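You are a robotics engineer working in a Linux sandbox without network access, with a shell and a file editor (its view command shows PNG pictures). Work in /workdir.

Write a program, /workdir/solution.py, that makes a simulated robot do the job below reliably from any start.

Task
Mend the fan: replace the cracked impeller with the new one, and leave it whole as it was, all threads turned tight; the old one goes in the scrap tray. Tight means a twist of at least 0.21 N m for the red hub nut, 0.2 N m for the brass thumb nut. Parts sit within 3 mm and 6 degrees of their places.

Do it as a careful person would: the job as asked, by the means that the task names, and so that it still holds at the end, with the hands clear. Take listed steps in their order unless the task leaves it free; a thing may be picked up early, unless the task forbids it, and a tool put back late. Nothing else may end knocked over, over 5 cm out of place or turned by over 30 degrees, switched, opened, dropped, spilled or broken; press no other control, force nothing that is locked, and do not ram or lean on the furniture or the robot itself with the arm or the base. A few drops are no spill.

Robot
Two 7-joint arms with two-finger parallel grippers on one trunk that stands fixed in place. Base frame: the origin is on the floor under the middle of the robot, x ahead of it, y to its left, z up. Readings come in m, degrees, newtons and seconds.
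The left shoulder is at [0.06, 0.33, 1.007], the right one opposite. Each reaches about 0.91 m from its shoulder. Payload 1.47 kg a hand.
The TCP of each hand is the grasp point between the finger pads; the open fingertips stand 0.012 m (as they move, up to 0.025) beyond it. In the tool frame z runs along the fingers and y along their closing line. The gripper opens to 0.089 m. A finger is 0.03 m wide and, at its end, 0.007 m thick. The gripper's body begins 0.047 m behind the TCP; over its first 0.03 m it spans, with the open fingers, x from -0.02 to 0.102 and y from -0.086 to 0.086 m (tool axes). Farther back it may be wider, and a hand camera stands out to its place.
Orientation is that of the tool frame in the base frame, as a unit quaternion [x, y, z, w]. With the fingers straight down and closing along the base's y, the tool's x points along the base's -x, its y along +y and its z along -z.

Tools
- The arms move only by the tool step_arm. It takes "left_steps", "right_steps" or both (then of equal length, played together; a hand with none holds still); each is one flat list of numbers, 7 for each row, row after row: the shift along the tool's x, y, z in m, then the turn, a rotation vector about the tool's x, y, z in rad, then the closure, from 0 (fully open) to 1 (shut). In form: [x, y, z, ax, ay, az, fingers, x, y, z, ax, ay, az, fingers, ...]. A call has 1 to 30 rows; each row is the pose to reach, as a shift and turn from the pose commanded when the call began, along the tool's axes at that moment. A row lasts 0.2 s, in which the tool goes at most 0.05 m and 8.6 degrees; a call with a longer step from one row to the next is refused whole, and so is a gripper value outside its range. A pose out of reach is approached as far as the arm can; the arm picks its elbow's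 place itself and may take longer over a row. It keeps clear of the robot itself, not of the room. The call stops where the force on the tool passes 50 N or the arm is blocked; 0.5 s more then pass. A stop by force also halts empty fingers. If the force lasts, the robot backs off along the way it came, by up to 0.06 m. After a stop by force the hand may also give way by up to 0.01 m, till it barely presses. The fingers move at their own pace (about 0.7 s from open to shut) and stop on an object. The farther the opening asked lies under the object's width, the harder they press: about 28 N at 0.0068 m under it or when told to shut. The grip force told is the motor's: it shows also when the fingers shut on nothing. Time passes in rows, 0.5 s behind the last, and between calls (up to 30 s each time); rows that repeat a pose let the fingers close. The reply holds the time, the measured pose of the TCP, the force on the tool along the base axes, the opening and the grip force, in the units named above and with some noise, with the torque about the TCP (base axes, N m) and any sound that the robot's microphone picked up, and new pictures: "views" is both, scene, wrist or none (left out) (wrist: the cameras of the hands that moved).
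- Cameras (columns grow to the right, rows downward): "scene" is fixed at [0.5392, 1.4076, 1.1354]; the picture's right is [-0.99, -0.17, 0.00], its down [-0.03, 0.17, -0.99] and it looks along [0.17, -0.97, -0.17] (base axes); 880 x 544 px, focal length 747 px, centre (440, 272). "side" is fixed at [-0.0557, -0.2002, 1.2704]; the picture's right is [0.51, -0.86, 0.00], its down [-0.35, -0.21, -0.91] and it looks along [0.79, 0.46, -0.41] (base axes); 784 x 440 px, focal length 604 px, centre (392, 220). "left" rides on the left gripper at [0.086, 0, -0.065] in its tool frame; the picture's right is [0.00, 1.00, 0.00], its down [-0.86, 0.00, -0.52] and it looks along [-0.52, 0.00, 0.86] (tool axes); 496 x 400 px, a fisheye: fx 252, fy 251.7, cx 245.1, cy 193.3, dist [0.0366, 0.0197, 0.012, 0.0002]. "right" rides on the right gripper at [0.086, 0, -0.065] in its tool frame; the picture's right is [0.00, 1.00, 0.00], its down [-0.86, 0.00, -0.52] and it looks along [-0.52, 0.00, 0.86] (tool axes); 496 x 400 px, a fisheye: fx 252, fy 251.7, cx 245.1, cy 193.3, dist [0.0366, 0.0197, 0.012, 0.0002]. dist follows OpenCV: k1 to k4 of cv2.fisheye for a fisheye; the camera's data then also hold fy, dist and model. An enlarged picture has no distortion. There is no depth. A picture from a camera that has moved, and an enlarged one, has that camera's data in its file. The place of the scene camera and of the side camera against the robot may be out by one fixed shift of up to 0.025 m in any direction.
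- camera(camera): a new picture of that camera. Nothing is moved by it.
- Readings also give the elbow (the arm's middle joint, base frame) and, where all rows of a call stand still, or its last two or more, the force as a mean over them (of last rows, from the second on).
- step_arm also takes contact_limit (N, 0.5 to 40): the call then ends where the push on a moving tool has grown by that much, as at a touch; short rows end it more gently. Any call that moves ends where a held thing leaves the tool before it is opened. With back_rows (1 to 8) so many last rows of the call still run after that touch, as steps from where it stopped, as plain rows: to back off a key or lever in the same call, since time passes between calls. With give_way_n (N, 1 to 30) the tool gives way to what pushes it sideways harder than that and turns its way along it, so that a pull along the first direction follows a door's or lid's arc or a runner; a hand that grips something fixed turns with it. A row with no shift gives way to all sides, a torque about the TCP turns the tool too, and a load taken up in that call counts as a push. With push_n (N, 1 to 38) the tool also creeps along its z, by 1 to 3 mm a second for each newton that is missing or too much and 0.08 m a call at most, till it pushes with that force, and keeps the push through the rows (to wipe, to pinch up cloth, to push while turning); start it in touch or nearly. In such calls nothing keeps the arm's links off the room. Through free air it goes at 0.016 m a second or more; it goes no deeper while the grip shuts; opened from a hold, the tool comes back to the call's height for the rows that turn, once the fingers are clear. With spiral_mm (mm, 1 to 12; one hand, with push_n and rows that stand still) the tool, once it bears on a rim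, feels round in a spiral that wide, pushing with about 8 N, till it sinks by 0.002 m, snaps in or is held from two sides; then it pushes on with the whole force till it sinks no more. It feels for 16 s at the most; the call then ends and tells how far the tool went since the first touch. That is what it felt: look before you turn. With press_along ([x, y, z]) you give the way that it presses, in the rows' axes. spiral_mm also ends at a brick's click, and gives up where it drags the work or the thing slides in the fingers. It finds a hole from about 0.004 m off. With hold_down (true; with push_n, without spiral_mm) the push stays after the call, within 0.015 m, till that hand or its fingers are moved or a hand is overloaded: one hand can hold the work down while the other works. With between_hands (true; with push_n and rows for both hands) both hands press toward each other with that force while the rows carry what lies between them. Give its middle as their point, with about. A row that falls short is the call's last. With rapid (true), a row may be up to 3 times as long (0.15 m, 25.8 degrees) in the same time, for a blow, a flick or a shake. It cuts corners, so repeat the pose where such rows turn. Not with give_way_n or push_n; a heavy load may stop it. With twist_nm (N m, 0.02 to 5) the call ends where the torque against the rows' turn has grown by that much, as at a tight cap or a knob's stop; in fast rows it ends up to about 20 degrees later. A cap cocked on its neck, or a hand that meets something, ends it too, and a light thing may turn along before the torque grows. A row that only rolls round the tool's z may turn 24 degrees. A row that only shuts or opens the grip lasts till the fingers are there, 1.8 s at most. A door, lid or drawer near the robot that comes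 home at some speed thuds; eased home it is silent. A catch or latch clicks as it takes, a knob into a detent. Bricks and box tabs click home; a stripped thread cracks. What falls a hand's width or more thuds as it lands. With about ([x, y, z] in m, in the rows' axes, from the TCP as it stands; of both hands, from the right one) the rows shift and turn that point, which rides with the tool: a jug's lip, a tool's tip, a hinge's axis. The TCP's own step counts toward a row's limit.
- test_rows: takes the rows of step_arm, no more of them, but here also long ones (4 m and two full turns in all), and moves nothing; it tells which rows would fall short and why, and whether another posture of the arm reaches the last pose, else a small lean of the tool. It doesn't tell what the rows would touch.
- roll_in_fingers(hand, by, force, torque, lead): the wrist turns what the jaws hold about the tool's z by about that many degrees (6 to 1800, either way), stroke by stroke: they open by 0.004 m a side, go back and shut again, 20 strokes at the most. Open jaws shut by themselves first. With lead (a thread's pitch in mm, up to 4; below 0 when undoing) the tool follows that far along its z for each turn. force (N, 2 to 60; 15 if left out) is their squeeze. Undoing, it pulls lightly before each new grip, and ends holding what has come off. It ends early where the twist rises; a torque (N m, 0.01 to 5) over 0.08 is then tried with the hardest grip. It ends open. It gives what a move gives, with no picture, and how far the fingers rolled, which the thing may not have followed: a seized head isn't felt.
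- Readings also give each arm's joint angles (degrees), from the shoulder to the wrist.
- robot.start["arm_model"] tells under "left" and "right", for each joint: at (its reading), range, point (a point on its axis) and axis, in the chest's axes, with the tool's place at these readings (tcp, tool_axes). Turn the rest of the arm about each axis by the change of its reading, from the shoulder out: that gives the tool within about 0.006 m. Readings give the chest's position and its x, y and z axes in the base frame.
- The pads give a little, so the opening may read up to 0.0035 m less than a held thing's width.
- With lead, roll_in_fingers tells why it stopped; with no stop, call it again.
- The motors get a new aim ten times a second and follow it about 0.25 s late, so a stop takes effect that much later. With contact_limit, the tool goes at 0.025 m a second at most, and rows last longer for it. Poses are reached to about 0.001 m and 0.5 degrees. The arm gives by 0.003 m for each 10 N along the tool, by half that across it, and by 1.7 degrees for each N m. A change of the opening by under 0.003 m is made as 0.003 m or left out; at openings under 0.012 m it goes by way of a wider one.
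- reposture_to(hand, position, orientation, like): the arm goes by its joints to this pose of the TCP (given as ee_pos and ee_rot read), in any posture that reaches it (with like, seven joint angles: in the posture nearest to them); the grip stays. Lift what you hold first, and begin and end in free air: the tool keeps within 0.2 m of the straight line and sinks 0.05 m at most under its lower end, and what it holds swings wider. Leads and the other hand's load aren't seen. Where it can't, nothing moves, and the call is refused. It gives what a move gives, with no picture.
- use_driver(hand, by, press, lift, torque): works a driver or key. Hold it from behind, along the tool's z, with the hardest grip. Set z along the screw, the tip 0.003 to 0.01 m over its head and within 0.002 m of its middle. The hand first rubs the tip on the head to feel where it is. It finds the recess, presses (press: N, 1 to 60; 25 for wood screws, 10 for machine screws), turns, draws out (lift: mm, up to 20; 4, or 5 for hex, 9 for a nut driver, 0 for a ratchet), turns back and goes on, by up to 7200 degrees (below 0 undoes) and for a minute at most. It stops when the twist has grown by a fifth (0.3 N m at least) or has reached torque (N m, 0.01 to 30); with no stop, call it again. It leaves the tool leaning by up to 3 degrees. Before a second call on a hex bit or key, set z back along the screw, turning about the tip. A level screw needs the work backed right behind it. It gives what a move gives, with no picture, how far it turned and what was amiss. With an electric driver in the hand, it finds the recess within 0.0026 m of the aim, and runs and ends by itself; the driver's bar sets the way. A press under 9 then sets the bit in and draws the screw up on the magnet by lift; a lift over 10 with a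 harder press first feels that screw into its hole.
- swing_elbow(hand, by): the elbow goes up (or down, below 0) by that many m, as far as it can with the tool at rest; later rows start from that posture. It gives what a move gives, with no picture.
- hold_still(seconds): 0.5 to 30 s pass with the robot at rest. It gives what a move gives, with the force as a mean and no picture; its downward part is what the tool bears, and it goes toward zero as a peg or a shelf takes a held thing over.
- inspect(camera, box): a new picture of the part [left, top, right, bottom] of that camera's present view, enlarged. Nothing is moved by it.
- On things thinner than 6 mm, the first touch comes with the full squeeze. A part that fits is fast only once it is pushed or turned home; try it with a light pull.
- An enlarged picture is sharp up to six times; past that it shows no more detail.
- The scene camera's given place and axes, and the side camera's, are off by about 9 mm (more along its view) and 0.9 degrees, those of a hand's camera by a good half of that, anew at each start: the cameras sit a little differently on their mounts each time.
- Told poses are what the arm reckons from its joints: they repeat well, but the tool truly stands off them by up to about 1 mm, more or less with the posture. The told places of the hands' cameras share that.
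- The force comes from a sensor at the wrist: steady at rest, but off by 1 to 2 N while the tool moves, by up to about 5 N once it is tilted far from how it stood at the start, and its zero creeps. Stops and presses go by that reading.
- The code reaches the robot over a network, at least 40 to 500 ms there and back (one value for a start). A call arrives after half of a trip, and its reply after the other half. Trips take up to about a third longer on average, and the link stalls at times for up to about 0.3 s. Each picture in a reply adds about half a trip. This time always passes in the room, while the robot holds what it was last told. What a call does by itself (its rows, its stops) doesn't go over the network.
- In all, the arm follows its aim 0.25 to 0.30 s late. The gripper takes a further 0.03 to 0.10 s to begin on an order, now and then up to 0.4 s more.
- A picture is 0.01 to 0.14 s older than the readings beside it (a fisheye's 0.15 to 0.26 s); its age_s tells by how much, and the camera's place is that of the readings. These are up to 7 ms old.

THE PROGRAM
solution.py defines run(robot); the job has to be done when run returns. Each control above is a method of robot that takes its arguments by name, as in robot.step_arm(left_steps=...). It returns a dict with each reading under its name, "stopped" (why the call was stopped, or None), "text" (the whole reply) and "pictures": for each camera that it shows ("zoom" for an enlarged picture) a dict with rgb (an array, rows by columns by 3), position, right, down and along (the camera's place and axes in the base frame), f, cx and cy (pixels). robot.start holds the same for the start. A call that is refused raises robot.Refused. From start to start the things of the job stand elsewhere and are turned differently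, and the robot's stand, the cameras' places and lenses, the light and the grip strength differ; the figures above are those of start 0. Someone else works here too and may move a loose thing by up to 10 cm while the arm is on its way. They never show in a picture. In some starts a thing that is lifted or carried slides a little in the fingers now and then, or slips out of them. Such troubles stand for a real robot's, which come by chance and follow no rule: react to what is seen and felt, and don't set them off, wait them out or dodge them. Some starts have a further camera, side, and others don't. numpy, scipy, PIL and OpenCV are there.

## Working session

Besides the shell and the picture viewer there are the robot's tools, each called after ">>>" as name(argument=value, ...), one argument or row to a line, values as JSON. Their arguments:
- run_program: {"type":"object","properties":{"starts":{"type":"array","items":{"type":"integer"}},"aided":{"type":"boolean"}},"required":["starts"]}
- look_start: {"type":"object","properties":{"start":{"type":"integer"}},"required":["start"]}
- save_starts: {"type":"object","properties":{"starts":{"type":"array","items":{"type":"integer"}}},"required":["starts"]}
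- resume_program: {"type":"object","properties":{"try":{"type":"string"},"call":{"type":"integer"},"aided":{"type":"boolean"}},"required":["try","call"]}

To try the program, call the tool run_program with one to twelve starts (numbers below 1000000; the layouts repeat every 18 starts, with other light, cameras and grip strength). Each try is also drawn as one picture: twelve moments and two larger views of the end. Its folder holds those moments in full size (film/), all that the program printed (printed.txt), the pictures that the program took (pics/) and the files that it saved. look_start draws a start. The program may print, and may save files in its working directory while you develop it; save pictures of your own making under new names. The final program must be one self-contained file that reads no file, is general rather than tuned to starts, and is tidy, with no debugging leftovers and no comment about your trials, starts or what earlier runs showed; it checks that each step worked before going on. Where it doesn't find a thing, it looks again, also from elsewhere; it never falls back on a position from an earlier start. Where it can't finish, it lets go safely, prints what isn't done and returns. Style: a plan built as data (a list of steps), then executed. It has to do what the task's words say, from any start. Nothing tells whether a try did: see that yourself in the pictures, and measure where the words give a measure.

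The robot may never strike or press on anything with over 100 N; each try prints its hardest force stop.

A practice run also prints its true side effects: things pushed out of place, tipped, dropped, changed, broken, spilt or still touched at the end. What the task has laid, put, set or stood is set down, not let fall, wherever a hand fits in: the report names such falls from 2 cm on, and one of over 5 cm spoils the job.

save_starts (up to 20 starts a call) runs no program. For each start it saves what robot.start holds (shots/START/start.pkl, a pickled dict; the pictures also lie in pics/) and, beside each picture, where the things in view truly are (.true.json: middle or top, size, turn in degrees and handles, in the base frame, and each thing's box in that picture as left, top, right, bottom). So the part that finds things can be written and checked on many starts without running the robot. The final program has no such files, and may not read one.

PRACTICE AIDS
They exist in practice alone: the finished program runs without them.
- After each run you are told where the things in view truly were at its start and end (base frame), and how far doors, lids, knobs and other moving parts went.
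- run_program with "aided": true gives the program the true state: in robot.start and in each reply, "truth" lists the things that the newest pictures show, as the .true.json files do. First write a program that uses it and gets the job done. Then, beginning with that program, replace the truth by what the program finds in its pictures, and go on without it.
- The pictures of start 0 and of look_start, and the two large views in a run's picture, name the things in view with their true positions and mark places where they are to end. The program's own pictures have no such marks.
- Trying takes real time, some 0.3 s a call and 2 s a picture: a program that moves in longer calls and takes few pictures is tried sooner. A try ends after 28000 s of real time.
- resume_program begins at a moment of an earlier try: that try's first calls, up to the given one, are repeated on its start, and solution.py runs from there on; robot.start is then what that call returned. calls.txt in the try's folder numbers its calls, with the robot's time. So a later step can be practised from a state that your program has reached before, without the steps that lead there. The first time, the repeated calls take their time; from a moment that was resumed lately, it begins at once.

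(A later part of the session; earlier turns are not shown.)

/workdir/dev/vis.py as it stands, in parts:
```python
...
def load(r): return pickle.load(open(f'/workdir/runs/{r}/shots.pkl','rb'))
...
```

```bash
cd /workdir && ls dev runs; cat dev/base.py | head -120; ls -t dev/*.py | head -20
```

```text
dev:
base.py
cal1.py
cal5.npy
e1.py
e2.py
e3.py
e4.py
e5.py
e6.py
e7.py
g1.py
g2.py
lib.py
m_left_0.png
m_left_1.png
m_right_0.png
m_right_1.png
m_scene_0.png
m_scene_1.png
m_side_0.png
m_side_1.png
mont.py
montage.py
old_vision.py
rad.py
s1.py
show.py
sv.py
sv2.py
top.py
top0.png
top1.png
view.png
vis.py

runs:
002_start2
003_start5
004_start5
005_start12
005_start5
005_start8
006_start10
006_start14
006_start5
006_start9
007_start5
008_start10
008_start5
008_start9
009_start5
010_start0
010_start1
010_start11
010_start12
010_start13
010_start14
010_start2
010_start3
010_start4
010_start6
010_start7
010_start8
011_start0
012_start0
012_start3
013_start12
013_start13
013_start14
013_start17
013_start2
013_start4
013_start6
013_start8
import numpy as np, cv2, pickle, json
from scipy.spatial.transform import Rotation as Rot
np.set_printoptions(precision=4,suppress=True,linewidth=200)
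SH={'left':np.array([.06,.33,1.007]),'right':np.array([.06,-.33,1.007])}
def orient(yaw,lean=0.):
    return Rot.from_euler('z',yaw,degrees=True).as_matrix()@np.diag([1.,-1,-1])@Rot.from_euler('y',lean,degrees=True).as_matrix()
def wrap(a): return (a+180)%360-180
def project(pic,P):
    P=np.atleast_2d(P)-pic['position']
    x,y,z=P@pic['right'],P@pic['down'],P@pic['along']
    if pic.get('model')=='fisheye':
        r=np.hypot(x,y)+1e-12; t=np.arctan2(r,z); k=pic['dist']
        d=t*(1+k[0]*t**2+k[1]*t**4+k[2]*t**6+k[3]*t**8)
        return np.c_[pic['cx']+pic['f']*d*x/r,pic['cy']+pic['fy']*d*y/r]
    return np.c_[pic['cx']+pic['f']*x/z,pic['cy']+pic['f']*y/z]
class Arm:
    def __init__(s,robot,hand):
        s.robot=robot;s.hand=hand;s.take(robot.start);s.grip=0. if s.width>.08 else 1.;s.shots=[]
        s.mount=None
        if hand in robot.start.get('pictures',{}): s.setmount(robot.start['pictures'][hand])
    def setmount(s,p):
        s.mount=dict(p); s.mount.pop('rgb')
        s.mp=s.R.T@(p['position']-s.p); s.mR=s.R.T@np.c_[p['right'],p['down'],p['along']]
    def take(s,r):
        h=s.hand;s.r=r
        if h+'_ee_pos' in r:
            s.p=np.array(r[h+'_ee_pos']);s.R=Rot.from_quat(r[h+'_ee_rot']).as_matrix()
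            s.F=np.array(r[h+'_force']);s.T=np.array(r[h+'_wrist_torque']);s.width=r[h+'_width'];s.q=r[h+'_joint angles'];s.gf=r[h+'_grasp_force']
        return r
    @property
    def yaw(s): return np.degrees(np.arctan2(s.R[0,1],-s.R[1,1]))
    def radial(s,p): d=np.array(p)-SH[s.hand];return np.degrees(np.arctan2(d[1],d[0]))
    def say(s,t=''):
        r=s.r;extra=[l for l in r['text'].split('\n') if not l.startswith(('left_','right_','chest','time','left joints','right joints','stopped in'))]
        print(t,'t',r.get('time'),'p',s.p,'yaw %.1f tilt %.1f'%(s.yaw,np.degrees(np.arccos(min(1,-s.R[2,2])))),'F',s.F,'T',s.T,'w',s.width,(r['stopped'] or '')[:90],extra or '')
    def rows(s,poses,grips,**kw):
        flat=[]
        for (p,R),g in zip(poses,grips):
            flat+=list(s.R.T@(p-s.p))+list(Rot.from_matrix(s.R.T@R).as_rotvec())+[g]
        s.grip=grips[-1]
        kw.setdefault('views','none')
        return s.take(s.robot.step_arm(**{s.hand+'_steps':[float(v) for v in flat]},**kw))
    def move(s,p,yaw=None,lean=0.,grip=None,step=.04,hold=1,**kw):
        p=np.array(p,float);g=s.grip if grip is None else grip
        y0=s.yaw; r0=s.radial(s.p); r1=s.radial(p)
        if yaw is None: yaw=y0
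        dy=(r1+wrap(yaw-r1))-(r0+wrap(y0-r0))
        l0=np.degrees(np.arcsin(s.R[2,0]))
        n=max(1,int(np.ceil(max(np.linalg.norm(p-s.p)/step,np.hypot(dy,lean-l0)/7.5))))
        P=[(s.p+(p-s.p)*k/n,orient(y0+dy*k/n,l0+(lean-l0)*k/n)) for k in range(1,n+1)]
        P+=[P[-1]]*hold
        while P:
            m=len(P) if len(P)<=22 else 20
            r=s.rows(P[:m],[g]*m,**kw);P=P[m:]
            if r['stopped']: break
        return r
    def fingers(s,g,n=1,**kw):
        s.grip=g
        return s.take(s.robot.step_arm(**{s.hand+'_steps':[0,0,0,0,0,0,g]*n},views='none',**kw))
    def cam(s):
        C=s.R@s.mR
        return dict(s.mount,position=s.p+s.R@s.mp,right=C[:,0],down=C[:,1],along=C[:,2])
    def shot(s,tag=''):
        r=s.robot.camera(camera=s.hand);p=r['pictures'][s.hand]
        if s.mount is None: s.setmount(p)
        s.shots.append(dict(p,tag=tag,tcp=s.p,R=s.R,truth=r.get('truth')));return p
    def zoom(s,P,half,tag=''):
        if s.mount is None: s.shot()
        c=s.cam();u=project(c,P)[0];h=max(38,252*half/np.linalg.norm(P-c['position']))
        box=[int(max(0,u[0]-h)),int(max(0,u[1]-h)),int(min(495,u[0]+h)),int(min(399,u[1]+h))]
        r=s.robot.inspect(camera=s.hand,box=box);p=r['pictures']['zoom']
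        s.shots.append(dict(p,tag=tag,tcp=s.p,R=s.R,box=box,truth=r.get('truth')));return p
def things(r,name): return [t for t in r['truth'] if t['name']==name]
def gw(w): return float(np.clip(1-w/.089,0,1))
def tip(w): return .012-.04204+np.sqrt(.055**2-(.03547-(.089-w)/2)**2)
def step(L,rows,tag=None,**kw):
    L.grip=rows[-1][6]
    L.take(L.robot.step_arm(**{L.hand+'_steps':[float(v) for r in rows for v in r]},views='none',**kw))
    if tag is not None: L.say(tag)
    return L.r
def tr(L,name):
    L.shot();return [(t['centre'],t['yaw'],t['tilt']) for t in L.shots[-1]['truth'] if name in t['name']]
A=np.radians(23.5)
def unscrew(L,n,d,ztip,sgn=1,maxs=16):
    ra=L.radial(n);g=gw(d+.009)
    L.move([n[0],n[1],.93],yaw=ra-141*sgn,grip=g)
    L.move([n[0],n[1],ztip+tip(d)],contact_limit=6);L.say('at nut')
    z0=L.p[2]
    for s in range(maxs):
        rows=[]
        if s: rows=[[0,0,.002,0,0,0,1],[0,0,.002,0,0,0,g]]+[[0,0,.002,0,0,sgn*A*k,g] for k in range(1,13)]
        dz=.002 if s else 0;a0=12*A*sgn if s else 0
        rows+=[[0,0,dz,0,0,a0,1]]+[[0,0,dz-.001*k*23.5/360,0,0,a0-sgn*A*k,1] for k in range(1,13)]+[[0,0,dz-.00278,0,0,a0-sgn*A*12,1]]*2
        step(L,rows);print('  s',s,'dz %.4f'%(L.p[2]-z0),L.F,L.T,L.width,L.r['stopped'])
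        if L.r['stopped']: return False
        if L.F[2]>-1.6 and s>0: break
    L.move(L.p+[0,0,.02],contact_limit=4);L.say('lifted')
    return True
dev/sv2.py
dev/sv.py
dev/s1.py
dev/g2.py
dev/lib.py
dev/vis.py
dev/old_vision.py
dev/g1.py
dev/rad.py
dev/cal1.py
dev/e7.py
dev/e6.py
dev/e5.py
dev/show.py
dev/e4.py
dev/base.py
dev/top.py
dev/e3.py
dev/e2.py
dev/mont.py
```

View /workdir/start0/pics/000_scene.png

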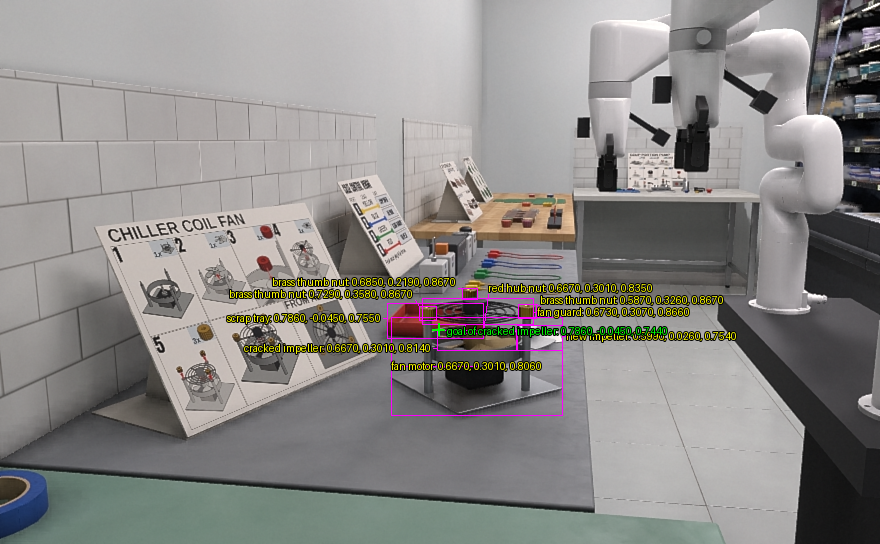

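```bash
cd /workdir && cat dev/e5.py; echo -----; cat dev/e6.py; echo -----; cat dev/e7.py
```

```text
def run(robot):
    L=Arm(robot,'left');L.grip=1
    try:
        L.say('resume');print(tr(L,'red'))
        for k in range(4):
            step(L,[[0,0,0,0,0,np.radians(2*j),1] for j in range(1,5)]+[[0,0,0,0,0,np.radians(8),1]]*2,'cw');print(tr(L,'red'))
        print(L.r['text'])
        L.take(robot.roll_in_fingers(hand='left',by=90,force=60,torque=.5,lead=-1.));L.say('roll cw')
        print(tr(L,'red'),tr(L,'cracked'))
        L.take(robot.roll_in_fingers(hand='left',by=-180,force=60,torque=.5,lead=1.));L.say('roll ccw')
        print(tr(L,'red'),tr(L,'cracked'))
    finally:
        pickle.dump(L.shots,open('shots.pkl','wb'))
-----
def run(robot):
    L=Arm(robot,'left');st=robot.start
    nuts=sorted([np.array(t['centre']) for t in things(st,'brass thumb nut')],key=lambda p:p[0])
    n=nuts[0];ra=L.radial(n)
    def ny():
        return min(tr(L,'brass'),key=lambda t:np.linalg.norm(np.array(t[0])-n))[1]
    def turn(d):
        m=int(np.ceil(abs(d)/4))
        step(L,[[0,0,0,0,0,np.radians(d*j/m),1] for j in range(1,m+1)]+[[0,0,0,0,0,np.radians(d),1]])
        print('%6.1f nut %6.1f Tz %.2f F %s w %.4f gf %.1f'%(L.yaw-y0,ny()-a0,L.T[2],L.F,L.width,L.gf))
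    L.move([n[0],n[1],.93],yaw=ra,grip=gw(.034));L.move([n[0],n[1],.887]);L.fingers(1);y0=L.yaw;a0=ny()
    for d in [-1.5]*4+[-40]+[8,8,8,8]+[2]*12+[4]*4: turn(d)
    L.take(robot.roll_in_fingers(hand='left',by=-90,force=60,torque=.5,lead=-1.));L.say('roll ccw');print(ny()-a0)
    L.take(robot.roll_in_fingers(hand='left',by=180,force=60,torque=.25,lead=1.));L.say('roll cw');print(ny()-a0)
    L.take(robot.roll_in_fingers(hand='left',by=90,force=60,torque=.5,lead=1.));L.say('roll cw');print(ny()-a0)
-----
def screw(L,d,n=10):
    g=gw(d+.009);z0=L.p[2]
    for s in range(n):
        rows=[];a0=0
        if s: rows=[[0,0,0,0,0,0,g]]+[[0,0,0,0,0,-A*k,g] for k in range(1,13)];a0=-12*A
        if s: step(L,rows+[[0,0,0,0,0,a0,1]])
        step(L,[[0,0,.001*k*23.5/360,0,0,A*k,1] for k in range(1,13)],twist_nm=.15)
        print('  s',s,'dz %.4f'%(L.p[2]-z0),'yaw %.0f'%L.yaw,L.F,L.T,L.width,L.r['stopped'],min(tr(L,'nut'),key=lambda t:np.linalg.norm(np.array(t[0])-L.p)))
        if L.r['stopped'] and s>1: break
    step(L,[[0,0,0,0,0,0,g]]+[[0,0,0,0,0,-A*k,g] for k in range(1,4)]+[[0,0,0,0,0,-3*A,1]])
    for k in range(12):
        step(L,[[0,0,0,0,0,np.radians(4),1]]*2);print('   t',L.T[2],L.width,min(tr(L,'nut'),key=lambda t:np.linalg.norm(np.array(t[0])-L.p)))
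    L.fingers(g);L.move(L.p+[0,0,.06])
def run(robot):
    L=Arm(robot,'left');L.grip=1
    c=np.array([.515,.201,.835]);ra=L.radial(c)
    try:
        L.fingers(gw(.04));L.move([c[0],c[1],.93]);unscrew(L,c,.028,.830)
        L.move([c[0],c[1],.92],yaw=ra);L.zoom(L.p+[0,0,-.012],.025,'heldred');L.zoom([c[0],c[1],.83],.025,'oldhub')
        L.move([.345,.2,.92]);L.move([.345,.2,.78]);L.move([.345,.2,.76],contact_limit=3);L.say('set red')
        L.fingers(gw(.04));L.move([.345,.2,.83]);L.zoom([.345,.2,.755],.02,'parkedred');L.move([.345,.2,.92]);red=np.array(tr(L,'red')[0][0])
        L.move([c[0],c[1],.92],yaw=ra,grip=gw(.042));L.zoom([c[0],c[1],.82],.075,'old')
        L.move([c[0],c[1],.86]);L.move([c[0],c[1],.825],contact_limit=3);L.say('blade touch')
        L.move(L.p+[0,0,.003]);L.fingers(1);L.say('old grip');hg=L.p[2]
        L.move([c[0],c[1],.90],contact_limit=5);L.say('old up');L.move([c[0],c[1],.93]);L.shot('heldold');L.zoom(L.p+[0,0,-.012],.025,'heldold')
        L.move([.578,-.138,.93],yaw=-33);L.say();L.shot('overtray');L.move([.578,-.138,hg-.045]);L.move([.578,-.138,hg-.065],contact_limit=3);L.say('set old')
        L.fingers(gw(.045));L.move([.578,-.138,.88],grip=0);L.shot('intray')
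        L.move([c[0],c[1],.92],yaw=ra);L.zoom([c[0],c[1],.82],.03,'shaft');L.move([c[0],c[1],.92],yaw=ra+110);L.zoom([c[0],c[1],.82],.03,'shaft');L.zoom([c[0],c[1],.82],.1,'shaft')
        n=np.array([.369,-.061,.768]);L.move([n[0],n[1],.92],yaw=-40);L.move([n[0],n[1],.86]);L.zoom(n,.075,'new');L.zoom(n,.025,'newhub')
        L.move([n[0],n[1],hg-.05],grip=gw(.042));L.move([n[0],n[1],hg-.06],contact_limit=3);L.fingers(1);L.say('new grip')
        L.move([n[0],n[1],.93]);L.move([c[0],c[1],.93],yaw=ra);L.zoom(L.p+[0,0,-.012],.025,'heldnew');print(tr(L,'new'))
        L.move([c[0]+.001,c[1],hg+.046]);L.move([c[0]+.001,c[1],hg-.005],contact_limit=5);L.say('new on');print(tr(L,'new'))
        L.fingers(gw(.042));L.move([c[0],c[1],.92]);L.zoom([c[0],c[1],.83],.025,'newon');print(tr(L,'new'))
        L.move([red[0],red[1],.92],grip=gw(.04));L.move([red[0],red[1],.767]);L.fingers(1);L.move([red[0],red[1],.92])
        L.move([c[0],c[1],.92],yaw=ra+141);L.move([c[0],c[1]+.001,.875]);L.move([c[0],c[1]+.001,.855],contact_limit=4);L.say('red on');print(tr(L,'red'))
        screw(L,.028,12)
        g=np.array([.465,.4515]);L.move([g[0],g[1],.93],yaw=-15.7,grip=gw(.05));L.move([g[0],g[1],.7705]);L.fingers(1);L.move([g[0],g[1],.92])
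        L.move([c[0],c[1],.92],yaw=-15.7);L.shot('heldguard');L.move([c[0],c[1],.906]);L.move([c[0],c[1],.88],contact_limit=5);L.say('guard on')
        L.fingers(gw(.05));L.move([c[0],c[1],.93]);print(tr(L,'guard'))
        L.move([.653,.372,.93],yaw=180,grip=gw(.04));L.move([.653,.372,.767]);L.fingers(1);L.move([.653,.372,.92])
        n=np.array([.449,.252]);L.move([n[0],n[1],.92],yaw=L.radial([*n,0])+141);L.move([n[0],n[1]+.001,.903]);L.move([n[0],n[1]+.001,.885],contact_limit=4);L.say('nut on');print(tr(L,'brass'))
        screw(L,.025,12)
    finally:
        pickle.dump(L.shots,open('shots.pkl','wb'))
```

```bash
cd /workdir && tail -n 60 runs/009_start5/printed.txt | cut -c1-220; ls shots | head -30; python3 -c "
import json,glob
for s in range(18):
    fs=glob.glob(f'shots/{s}/pics/*.true.json')
    d={}
    for f in fs:
        j=json.load(open(f))
        j=j if isinstance(j,list) else j.get('things',j)
        for t in j: d[(t['name'],round(t['centre'][0],2),round(t['centre'][1],2))]=t
    print(s,[(k[0][:6],[round(x,3) for x in t['centre'][:2]]) for k,t in d.items() if k[0][:5] in('fan m','scrap','new i')])
"
```

```text
lifted t 381.0 p [0.5151 0.2013 0.8831] yaw 125.2 tilt 0.1 F [ 0.   0.1 -0.2] T [-0.02  0.    0.  ] w 0.0273  
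set red t 391.2 p [0.3456 0.2005 0.7655] yaw -16.2 tilt 0.0 F [0.3 0.  0.3] T [0.02 0.   0.01] w 0.0273 stopped in row 2 (left hand): the force on the tool changed by as much as was asked; the c 
blade touch t 400.6 p [0.515  0.2007 0.8371] yaw -15.7 tilt 0.0 F [0.1 0.1 0.3] T [0.   0.02 0.01] w 0.0406 stopped in row 1 (left hand): the force on the tool changed by as much as was asked; the c 
old grip t 402.9 p [0.515  0.2007 0.8403] yaw -15.7 tilt 0.0 F [0.2 0.1 0.3] T [-0.01  0.04  0.01] w 0.0335  
old up t 406.1 p [0.5146 0.2009 0.9002] yaw -15.7 tilt 0.0 F [ 0.1  0.5 -0.4] T [-0.07  0.01  0.01] w 0.0335  
 t 412.0 p [ 0.5783 -0.1372  0.9291] yaw -33.1 tilt 0.2 F [-0.1  0.1 -0.4] T [-0.02 -0.02  0.01] w 0.0335  
set old t 416.1 p [ 0.578  -0.1388  0.784 ] yaw -33.0 tilt 0.3 F [0.  0.1 0.4] T [-0.04 -0.01  0.01] w 0.0335 stopped in row 1 (left hand): the force on the tool changed by as much as was asked; the c 
new grip t 432.8 p [0.428  0.0452 0.92  ] yaw 14.2 tilt 0.4 F [0.  0.1 0. ] T [-0.02  0.01  0.01] w 0.0  
[([0.369, -0.061, 0.754], 108.0, 0)]
new on t 438.9 p [0.5157 0.2008 0.8666] yaw -15.3 tilt 0.3 F [0.1 0.  0.4] T [-0.01 -0.01  0.01] w 0.0 stopped in row 2 (left hand): the force on the tool changed by as much as was asked; the c 
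[([0.369, -0.061, 0.754], 108.0, 0)]
[([0.369, -0.061, 0.754], 108.0, 0)]
red on t 455.4 p [0.5156 0.2025 0.869 ] yaw 125.1 tilt 0.1 F [-0.1  0.3  0.8] T [-0.02  0.02  0.01] w 0.0273 stopped in row 1 (left hand): the force on the tool changed by as much as was asked; the c 
[([0.515, 0.204, 0.85], 17.0, 0)]
  s 0 dz -0.0003 yaw -157 [0.3 0.2 0.2] [-0.04  0.04  0.  ] 0.0273 None ([0.514, 0.202, 0.849], 95.0, 0)
  s 1 dz -0.0013 yaw -157 [-2.3 -3.3  0.1] [-0.29  0.07  0.04] 0.0273 None ([0.515, 0.201, 0.842], 160.0, 0)
  s 2 dz -0.0025 yaw -157 [-1.9 -4.7  0.1] [-0.17 -0.03  0.03] 0.0281 None ([0.515, 0.201, 0.841], -123.0, 0)
  s 3 dz -0.0034 yaw -157 [-2.6 -3.4  0. ] [-0.31  0.05  0.03] 0.0277 None ([0.515, 0.201, 0.84], -46.0, 0)
  s 4 dz -0.0045 yaw -157 [-0.4 -2.2  0.2] [-0.05  0.07  0.03] 0.0273 None ([0.515, 0.201, 0.839], 36.0, 0)
  s 5 dz -0.0051 yaw -157 [-3.  -2.7  0.1] [-0.21  0.08  0.03] 0.0281 None ([0.515, 0.201, 0.838], 114.0, 0)
  s 6 dz -0.0058 yaw -157 [-2.6 -2.9  0.4] [-0.26  0.06  0.04] 0.0273 None ([0.515, 0.202, 0.837], -170.0, 0)
  s 7 dz -0.0066 yaw -157 [-2.9 -3.1 -0.1] [-0.17  0.03  0.03] 0.0277 None ([0.515, 0.202, 0.836], -91.0, 0)
  s 8 dz -0.0069 yaw -55 [-6.4  4.   2.7] [-0.03  0.18 -0.04] 0.0273 stopped in row 10 (left hand): the torque grew by the amount asked; the commanded pose is now the measured one ([0.515, 0.202, 0.836], 109.0, 0)
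   t 0.09 0.0281 ([0.515, 0.202, 0.836], 105.0, 0)
   t 0.12 0.0281 ([0.515, 0.202, 0.836], 101.0, 0)
   t 0.17 0.0281 ([0.515, 0.202, 0.836], 98.0, 0)
   t 0.18 0.0281 ([0.515, 0.202, 0.835], 95.0, 0)
   t 0.11 0.0277 ([0.515, 0.202, 0.835], 95.0, 0)
   t 0.1 0.0273 ([0.515, 0.202, 0.835], 95.0, 0)
   t 0.22 0.0273 ([0.515, 0.202, 0.835], 93.0, 0)
   t 0.25 0.0269 ([0.515, 0.202, 0.835], 90.0, 0)
   t 0.23 0.0273 ([0.515, 0.202, 0.835], 87.0, 0)
   t 0.29 0.0273 ([0.515, 0.202, 0.835], 83.0, 0)
   t 0.37 0.0273 ([0.515, 0.202, 0.835], 81.0, 0)
   t 0.32 0.0277 ([0.515, 0.202, 0.835], 81.0, 0)
guard on t 552.6 p [0.5156 0.2012 0.886 ] yaw -15.7 tilt 0.3 F [-0.3  0.9  0.9] T [-0.21  0.05  0.01] w 0.0374 stopped in row 2 (left hand): the force on the tool changed by as much as was asked; the c 
[([0.524, 0.205, 0.866], -67.0, 0)]
nut on t 572.4 p [0.4489 0.2524 0.897 ] yaw 129.7 tilt 0.2 F [-0.2  0.2 -0.5] T [-0.05 -0.04  0.  ] w 0.0242 stopped in row 1 (left hand): the force on the tool changed by as much as was asked; the c 
[([0.655, 0.472, 0.747], 73.0, 0), ([0.449, 0.253, 0.878], 24.0, 1), ([0.654, 0.422, 0.747], 89.0, 0)]
  s 0 dz -0.0005 yaw -152 [-0.6 -0.2 -0.3] [-0.06  0.01  0.01] 0.0242 None ([0.449, 0.253, 0.877], 103.0, 1)
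  s 1 dz -0.0010 yaw -153 [ 0.  -2.9  0.1] [-0.04  0.04  0.03] 0.025 None ([0.448, 0.253, 0.873], -179.0, 0)
  s 2 dz -0.0020 yaw -152 [-2.3 -2.9  0.5] [-0.08  0.    0.03] 0.0246 None ([0.448, 0.253, 0.872], -102.0, 0)
  s 3 dz -0.0027 yaw -152 [-0.2 -3.2  0.1] [-0.06  0.01  0.03] 0.025 None ([0.448, 0.253, 0.871], -24.0, 0)
  s 4 dz -0.0032 yaw -152 [-2.9 -2.7  0.6] [-0.12 -0.05  0.03] 0.025 None ([0.448, 0.253, 0.87], 54.0, 0)
  s 5 dz -0.0039 yaw -152 [-0.1 -3.1 -0.1] [-0.12 -0.03  0.02] 0.0246 None ([0.448, 0.253, 0.87], 131.0, 0)
  s 6 dz -0.0053 yaw -152 [ 0.6 -2.2  0.2] [-0.04  0.02  0.04] 0.025 None ([0.448, 0.253, 0.869], -151.0, 0)
  s 7 dz -0.0059 yaw -152 [-1.9 -2.8  0.7] [-0.12  0.02  0.03] 0.0246 None ([0.448, 0.253, 0.868], -73.0, 0)
  s 8 dz -0.0065 yaw -66 [-0.5  2.6  0.7] [ 0.03  0.01 -0.14] 0.0246 stopped in row 10 (left hand): the torque grew by the amount asked; the commanded pose is now the measured one ([0.448, 0.253, 0.867], 97.0, 0)
   t 0.1 0.025 ([0.448, 0.253, 0.867], 97.0, 0)
   t -0.07 0.0246 ([0.448, 0.253, 0.867], 97.0, 0)
   t 0.15 0.0242 ([0.448, 0.253, 0.867], 97.0, 0)
   t 0.29 0.0246 ([0.448, 0.253, 0.867], 97.0, 0)
   t 0.25 0.0246 ([0.448, 0.253, 0.867], 95.0, 0)
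   t 0.22 0.025 ([0.448, 0.253, 0.867], 95.0, 0)
   t 0.21 0.025 ([0.448, 0.253, 0.867], 95.0, 0)
   t 0.16 0.025 ([0.448, 0.253, 0.867], 95.0, 0)
   t 0.11 0.025 ([0.448, 0.253, 0.867], 95.0, 0)
   t 0.05 0.0246 ([0.448, 0.253, 0.867], 95.0, 0)
   t 0.04 0.0246 ([0.448, 0.253, 0.867], 95.0, 0)
   t 0.22 0.0246 ([0.448, 0.253, 0.867], 95.0, 0)
0
1
10
11
12
13
14
15
16
17
2
3
4
5
6
7
8
9Traceback (most recent call last):
  File "<string>", line 9, in <module>
    for t in j: d[(t['name'],round(t['centre'][0],2),round(t['centre'][1],2))]=t
                                   ~^^^^^^^^^^
KeyError: 'centre'
```

```bash
cd /workdir && head -c 700 shots/0/pics/*scene.true.json; echo; python3 -c "
import json,glob
for s in range(18):
    fs=glob.glob(f'shots/{s}/pics/*.true.json')
    d={}
    for f in fs:
        j=json.load(open(f))
        j=j if isinstance(j,list) else j.get('things',j)
        for t in j:
            if 'centre' in t: d[t['name']]=t
    print(s,[(k[:6],[round(x,3) for x in t['centre'][:2]],t.get('yaw')) for k,t in sorted(d.items()) if k[:5] in('fan m','scrap','new i')])
"; ls runs/009_start5; cat runs/009_start5/*.txt | grep -v "^  " | tail -30 | cut -c1-400
```

```text
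{"time_s": 0.0, "things": [{"name": "fan motor", "centre": [0.667, 0.301, 0.806], "size": [0.19, 0.19, 0.132], "yaw": -47.0, "tilt": 0, "foot_top_z": [0.74, 0.872], "box": [391, 317, 562, 415]}, {"name": "new impeller", "centre": [0.599, 0.026, 0.754], "size": [0.126, 0.126, 0.028], "yaw": -100.0, "tilt": 0, "foot_top_z": [0.74, 0.768], "box": [517, 325, 562, 350]}, {"name": "fan guard", "centre": [0.673, 0.307, 0.866], "size": [0.163, 0.168, 0.02], "yaw": -47.0, "tilt": 0, "foot_top_z": [0.856, 0.876], "box": [422, 298, 533, 324]}, {"name": "red hub nut", "centre": [0.667, 0.301, 0.835], "size": [0.028, 0.028, 0.015], "yaw": -47.0, "tilt": 0, "foot_top_z": [0.828, 0.843], "box": [465, 324, 
0 [('fan mo', [0.667, 0.301], -47.0), ('new im', [0.599, 0.026], -100.0), ('scrap ', [0.786, -0.045], -90.0)]
1 [('fan mo', [0.689, 0.177], -103.0), ('new im', [0.546, -0.194], -110.0), ('scrap ', [0.736, -0.145], -90.0)]
2 [('fan mo', [0.63, 0.061], -137.0), ('new im', [0.492, -0.209], -5.0)]
3 [('fan mo', [0.593, 0.296], -31.0), ('new im', [0.49, 0.002], 26.0)]
4 [('fan mo', [0.704, 0.178], -103.0), ('new im', [0.488, 0.097], 65.0), ('scrap ', [0.578, -0.136], 24.0)]
5 [('fan mo', [0.515, 0.201], -67.0), ('new im', [0.369, -0.061], 108.0), ('scrap ', [0.586, -0.145], -90.0)]
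6 [('fan mo', [0.59, 0.348], -107.0), ('new im', [0.452, 0.12], 164.0), ('scrap ', [0.636, -0.095], -90.0)]
7 [('fan mo', [0.654, 0.142], -98.0), ('new im', [0.541, -0.157], 30.0)]
8 [('fan mo', [0.48, 0.031], -109.0), ('new im', [0.356, -0.231], -58.0), ('scrap ', [0.586, -0.195], -90.0)]
9 [('fan mo', [0.559, 0.204], -41.0), ('new im', [0.484, -0.096], -25.0), ('scrap ', [0.686, -0.145], -90.0)]
10 [('fan mo', [0.524, 0.16], -17.0), ('new im', [0.398, -0.143], 120.0), ('scrap ', [0.586, -0.095], -90.0)]
11 [('fan mo', [0.615, 0.264], -64.0), ('new im', [0.447, 0.028], -121.0), ('scrap ', [0.647, -0.054], -86.0)]
12 [('fan mo', [0.69, 0.063], -97.0), ('new im', [0.537, -0.244], -43.0), ('scrap ', [0.736, -0.245], -90.0)]
13 [('fan mo', [0.656, 0.119], -65.0), ('new im', [0.462, -0.161], 65.0)]
14 [('fan mo', [0.616, 0.125], -138.0), ('new im', [0.507, -0.1], -2.0), ('scrap ', [0.461, -0.296], -16.0)]
15 [('fan mo', [0.626, 0.197], -133.0), ('new im', [0.478, -0.053], 39.0), ('scrap ', [0.686, -0.095], -90.0)]
16 [('fan mo', [0.626, 0.063], -80.0), ('new im', [0.43, -0.167], 2.0)]
17 [('fan mo', [0.62, 0.321], -86.0), ('new im', [0.449, 0.058], -158.0)]
calls.txt
film
film.png
pics
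printed.txt
shots.pkl
solution.py
294 648.3 s camera
295 649.4 s step_arm
296 649.5 s camera
297 650.6 s step_arm
298 650.7 s camera
299 651.8 s step_arm
300 651.9 s camera
301 652.9 s step_arm
302 653.0 s camera
303 654.1 s step_arm
304 655.4 s step_arm
at nut t 324.3 p [0.5144 0.2011 0.8544] yaw -156.8 tilt 0.3 F [ 0.  -0.1  0.4] T [0.01 0.   0.01] w 0.0363  
lifted t 381.0 p [0.5151 0.2013 0.8831] yaw 125.2 tilt 0.1 F [ 0.   0.1 -0.2] T [-0.02  0.    0.  ] w 0.0273  
set red t 391.2 p [0.3456 0.2005 0.7655] yaw -16.2 tilt 0.0 F [0.3 0.  0.3] T [0.02 0.   0.01] w 0.0273 stopped in row 2 (left hand): the force on the tool changed by as much as was asked; the c 
blade touch t 400.6 p [0.515  0.2007 0.8371] yaw -15.7 tilt 0.0 F [0.1 0.1 0.3] T [0.   0.02 0.01] w 0.0406 stopped in row 1 (left hand): the force on the tool changed by as much as was asked; the c 
old grip t 402.9 p [0.515  0.2007 0.8403] yaw -15.7 tilt 0.0 F [0.2 0.1 0.3] T [-0.01  0.04  0.01] w 0.0335  
old up t 406.1 p [0.5146 0.2009 0.9002] yaw -15.7 tilt 0.0 F [ 0.1  0.5 -0.4] T [-0.07  0.01  0.01] w 0.0335  
 t 412.0 p [ 0.5783 -0.1372  0.9291] yaw -33.1 tilt 0.2 F [-0.1  0.1 -0.4] T [-0.02 -0.02  0.01] w 0.0335  
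set old t 416.1 p [ 0.578  -0.1388  0.784 ] yaw -33.0 tilt 0.3 F [0.  0.1 0.4] T [-0.04 -0.01  0.01] w 0.0335 stopped in row 1 (left hand): the force on the tool changed by as much as was asked; the c 
new grip t 432.8 p [0.428  0.0452 0.92  ] yaw 14.2 tilt 0.4 F [0.  0.1 0. ] T [-0.02  0.01  0.01] w 0.0  
[([0.369, -0.061, 0.754], 108.0, 0)]
new on t 438.9 p [0.5157 0.2008 0.8666] yaw -15.3 tilt 0.3 F [0.1 0.  0.4] T [-0.01 -0.01  0.01] w 0.0 stopped in row 2 (left hand): the force on the tool changed by as much as was asked; the c 
[([0.369, -0.061, 0.754], 108.0, 0)]
[([0.369, -0.061, 0.754], 108.0, 0)]
red on t 455.4 p [0.5156 0.2025 0.869 ] yaw 125.1 tilt 0.1 F [-0.1  0.3  0.8] T [-0.02  0.02  0.01] w 0.0273 stopped in row 1 (left hand): the force on the tool changed by as much as was asked; the c 
[([0.515, 0.204, 0.85], 17.0, 0)]
guard on t 552.6 p [0.5156 0.2012 0.886 ] yaw -15.7 tilt 0.3 F [-0.3  0.9  0.9] T [-0.21  0.05  0.01] w 0.0374 stopped in row 2 (left hand): the force on the tool changed by as much as was asked; the c 
[([0.524, 0.205, 0.866], -67.0, 0)]
nut on t 572.4 p [0.4489 0.2524 0.897 ] yaw 129.7 tilt 0.2 F [-0.2  0.2 -0.5] T [-0.05 -0.04  0.  ] w 0.0242 stopped in row 1 (left hand): the force on the tool changed by as much as was asked; the c 
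[([0.655, 0.472, 0.747], 73.0, 0), ([0.449, 0.253, 0.878], 24.0, 1), ([0.654, 0.422, 0.747], 89.0, 0)]
```

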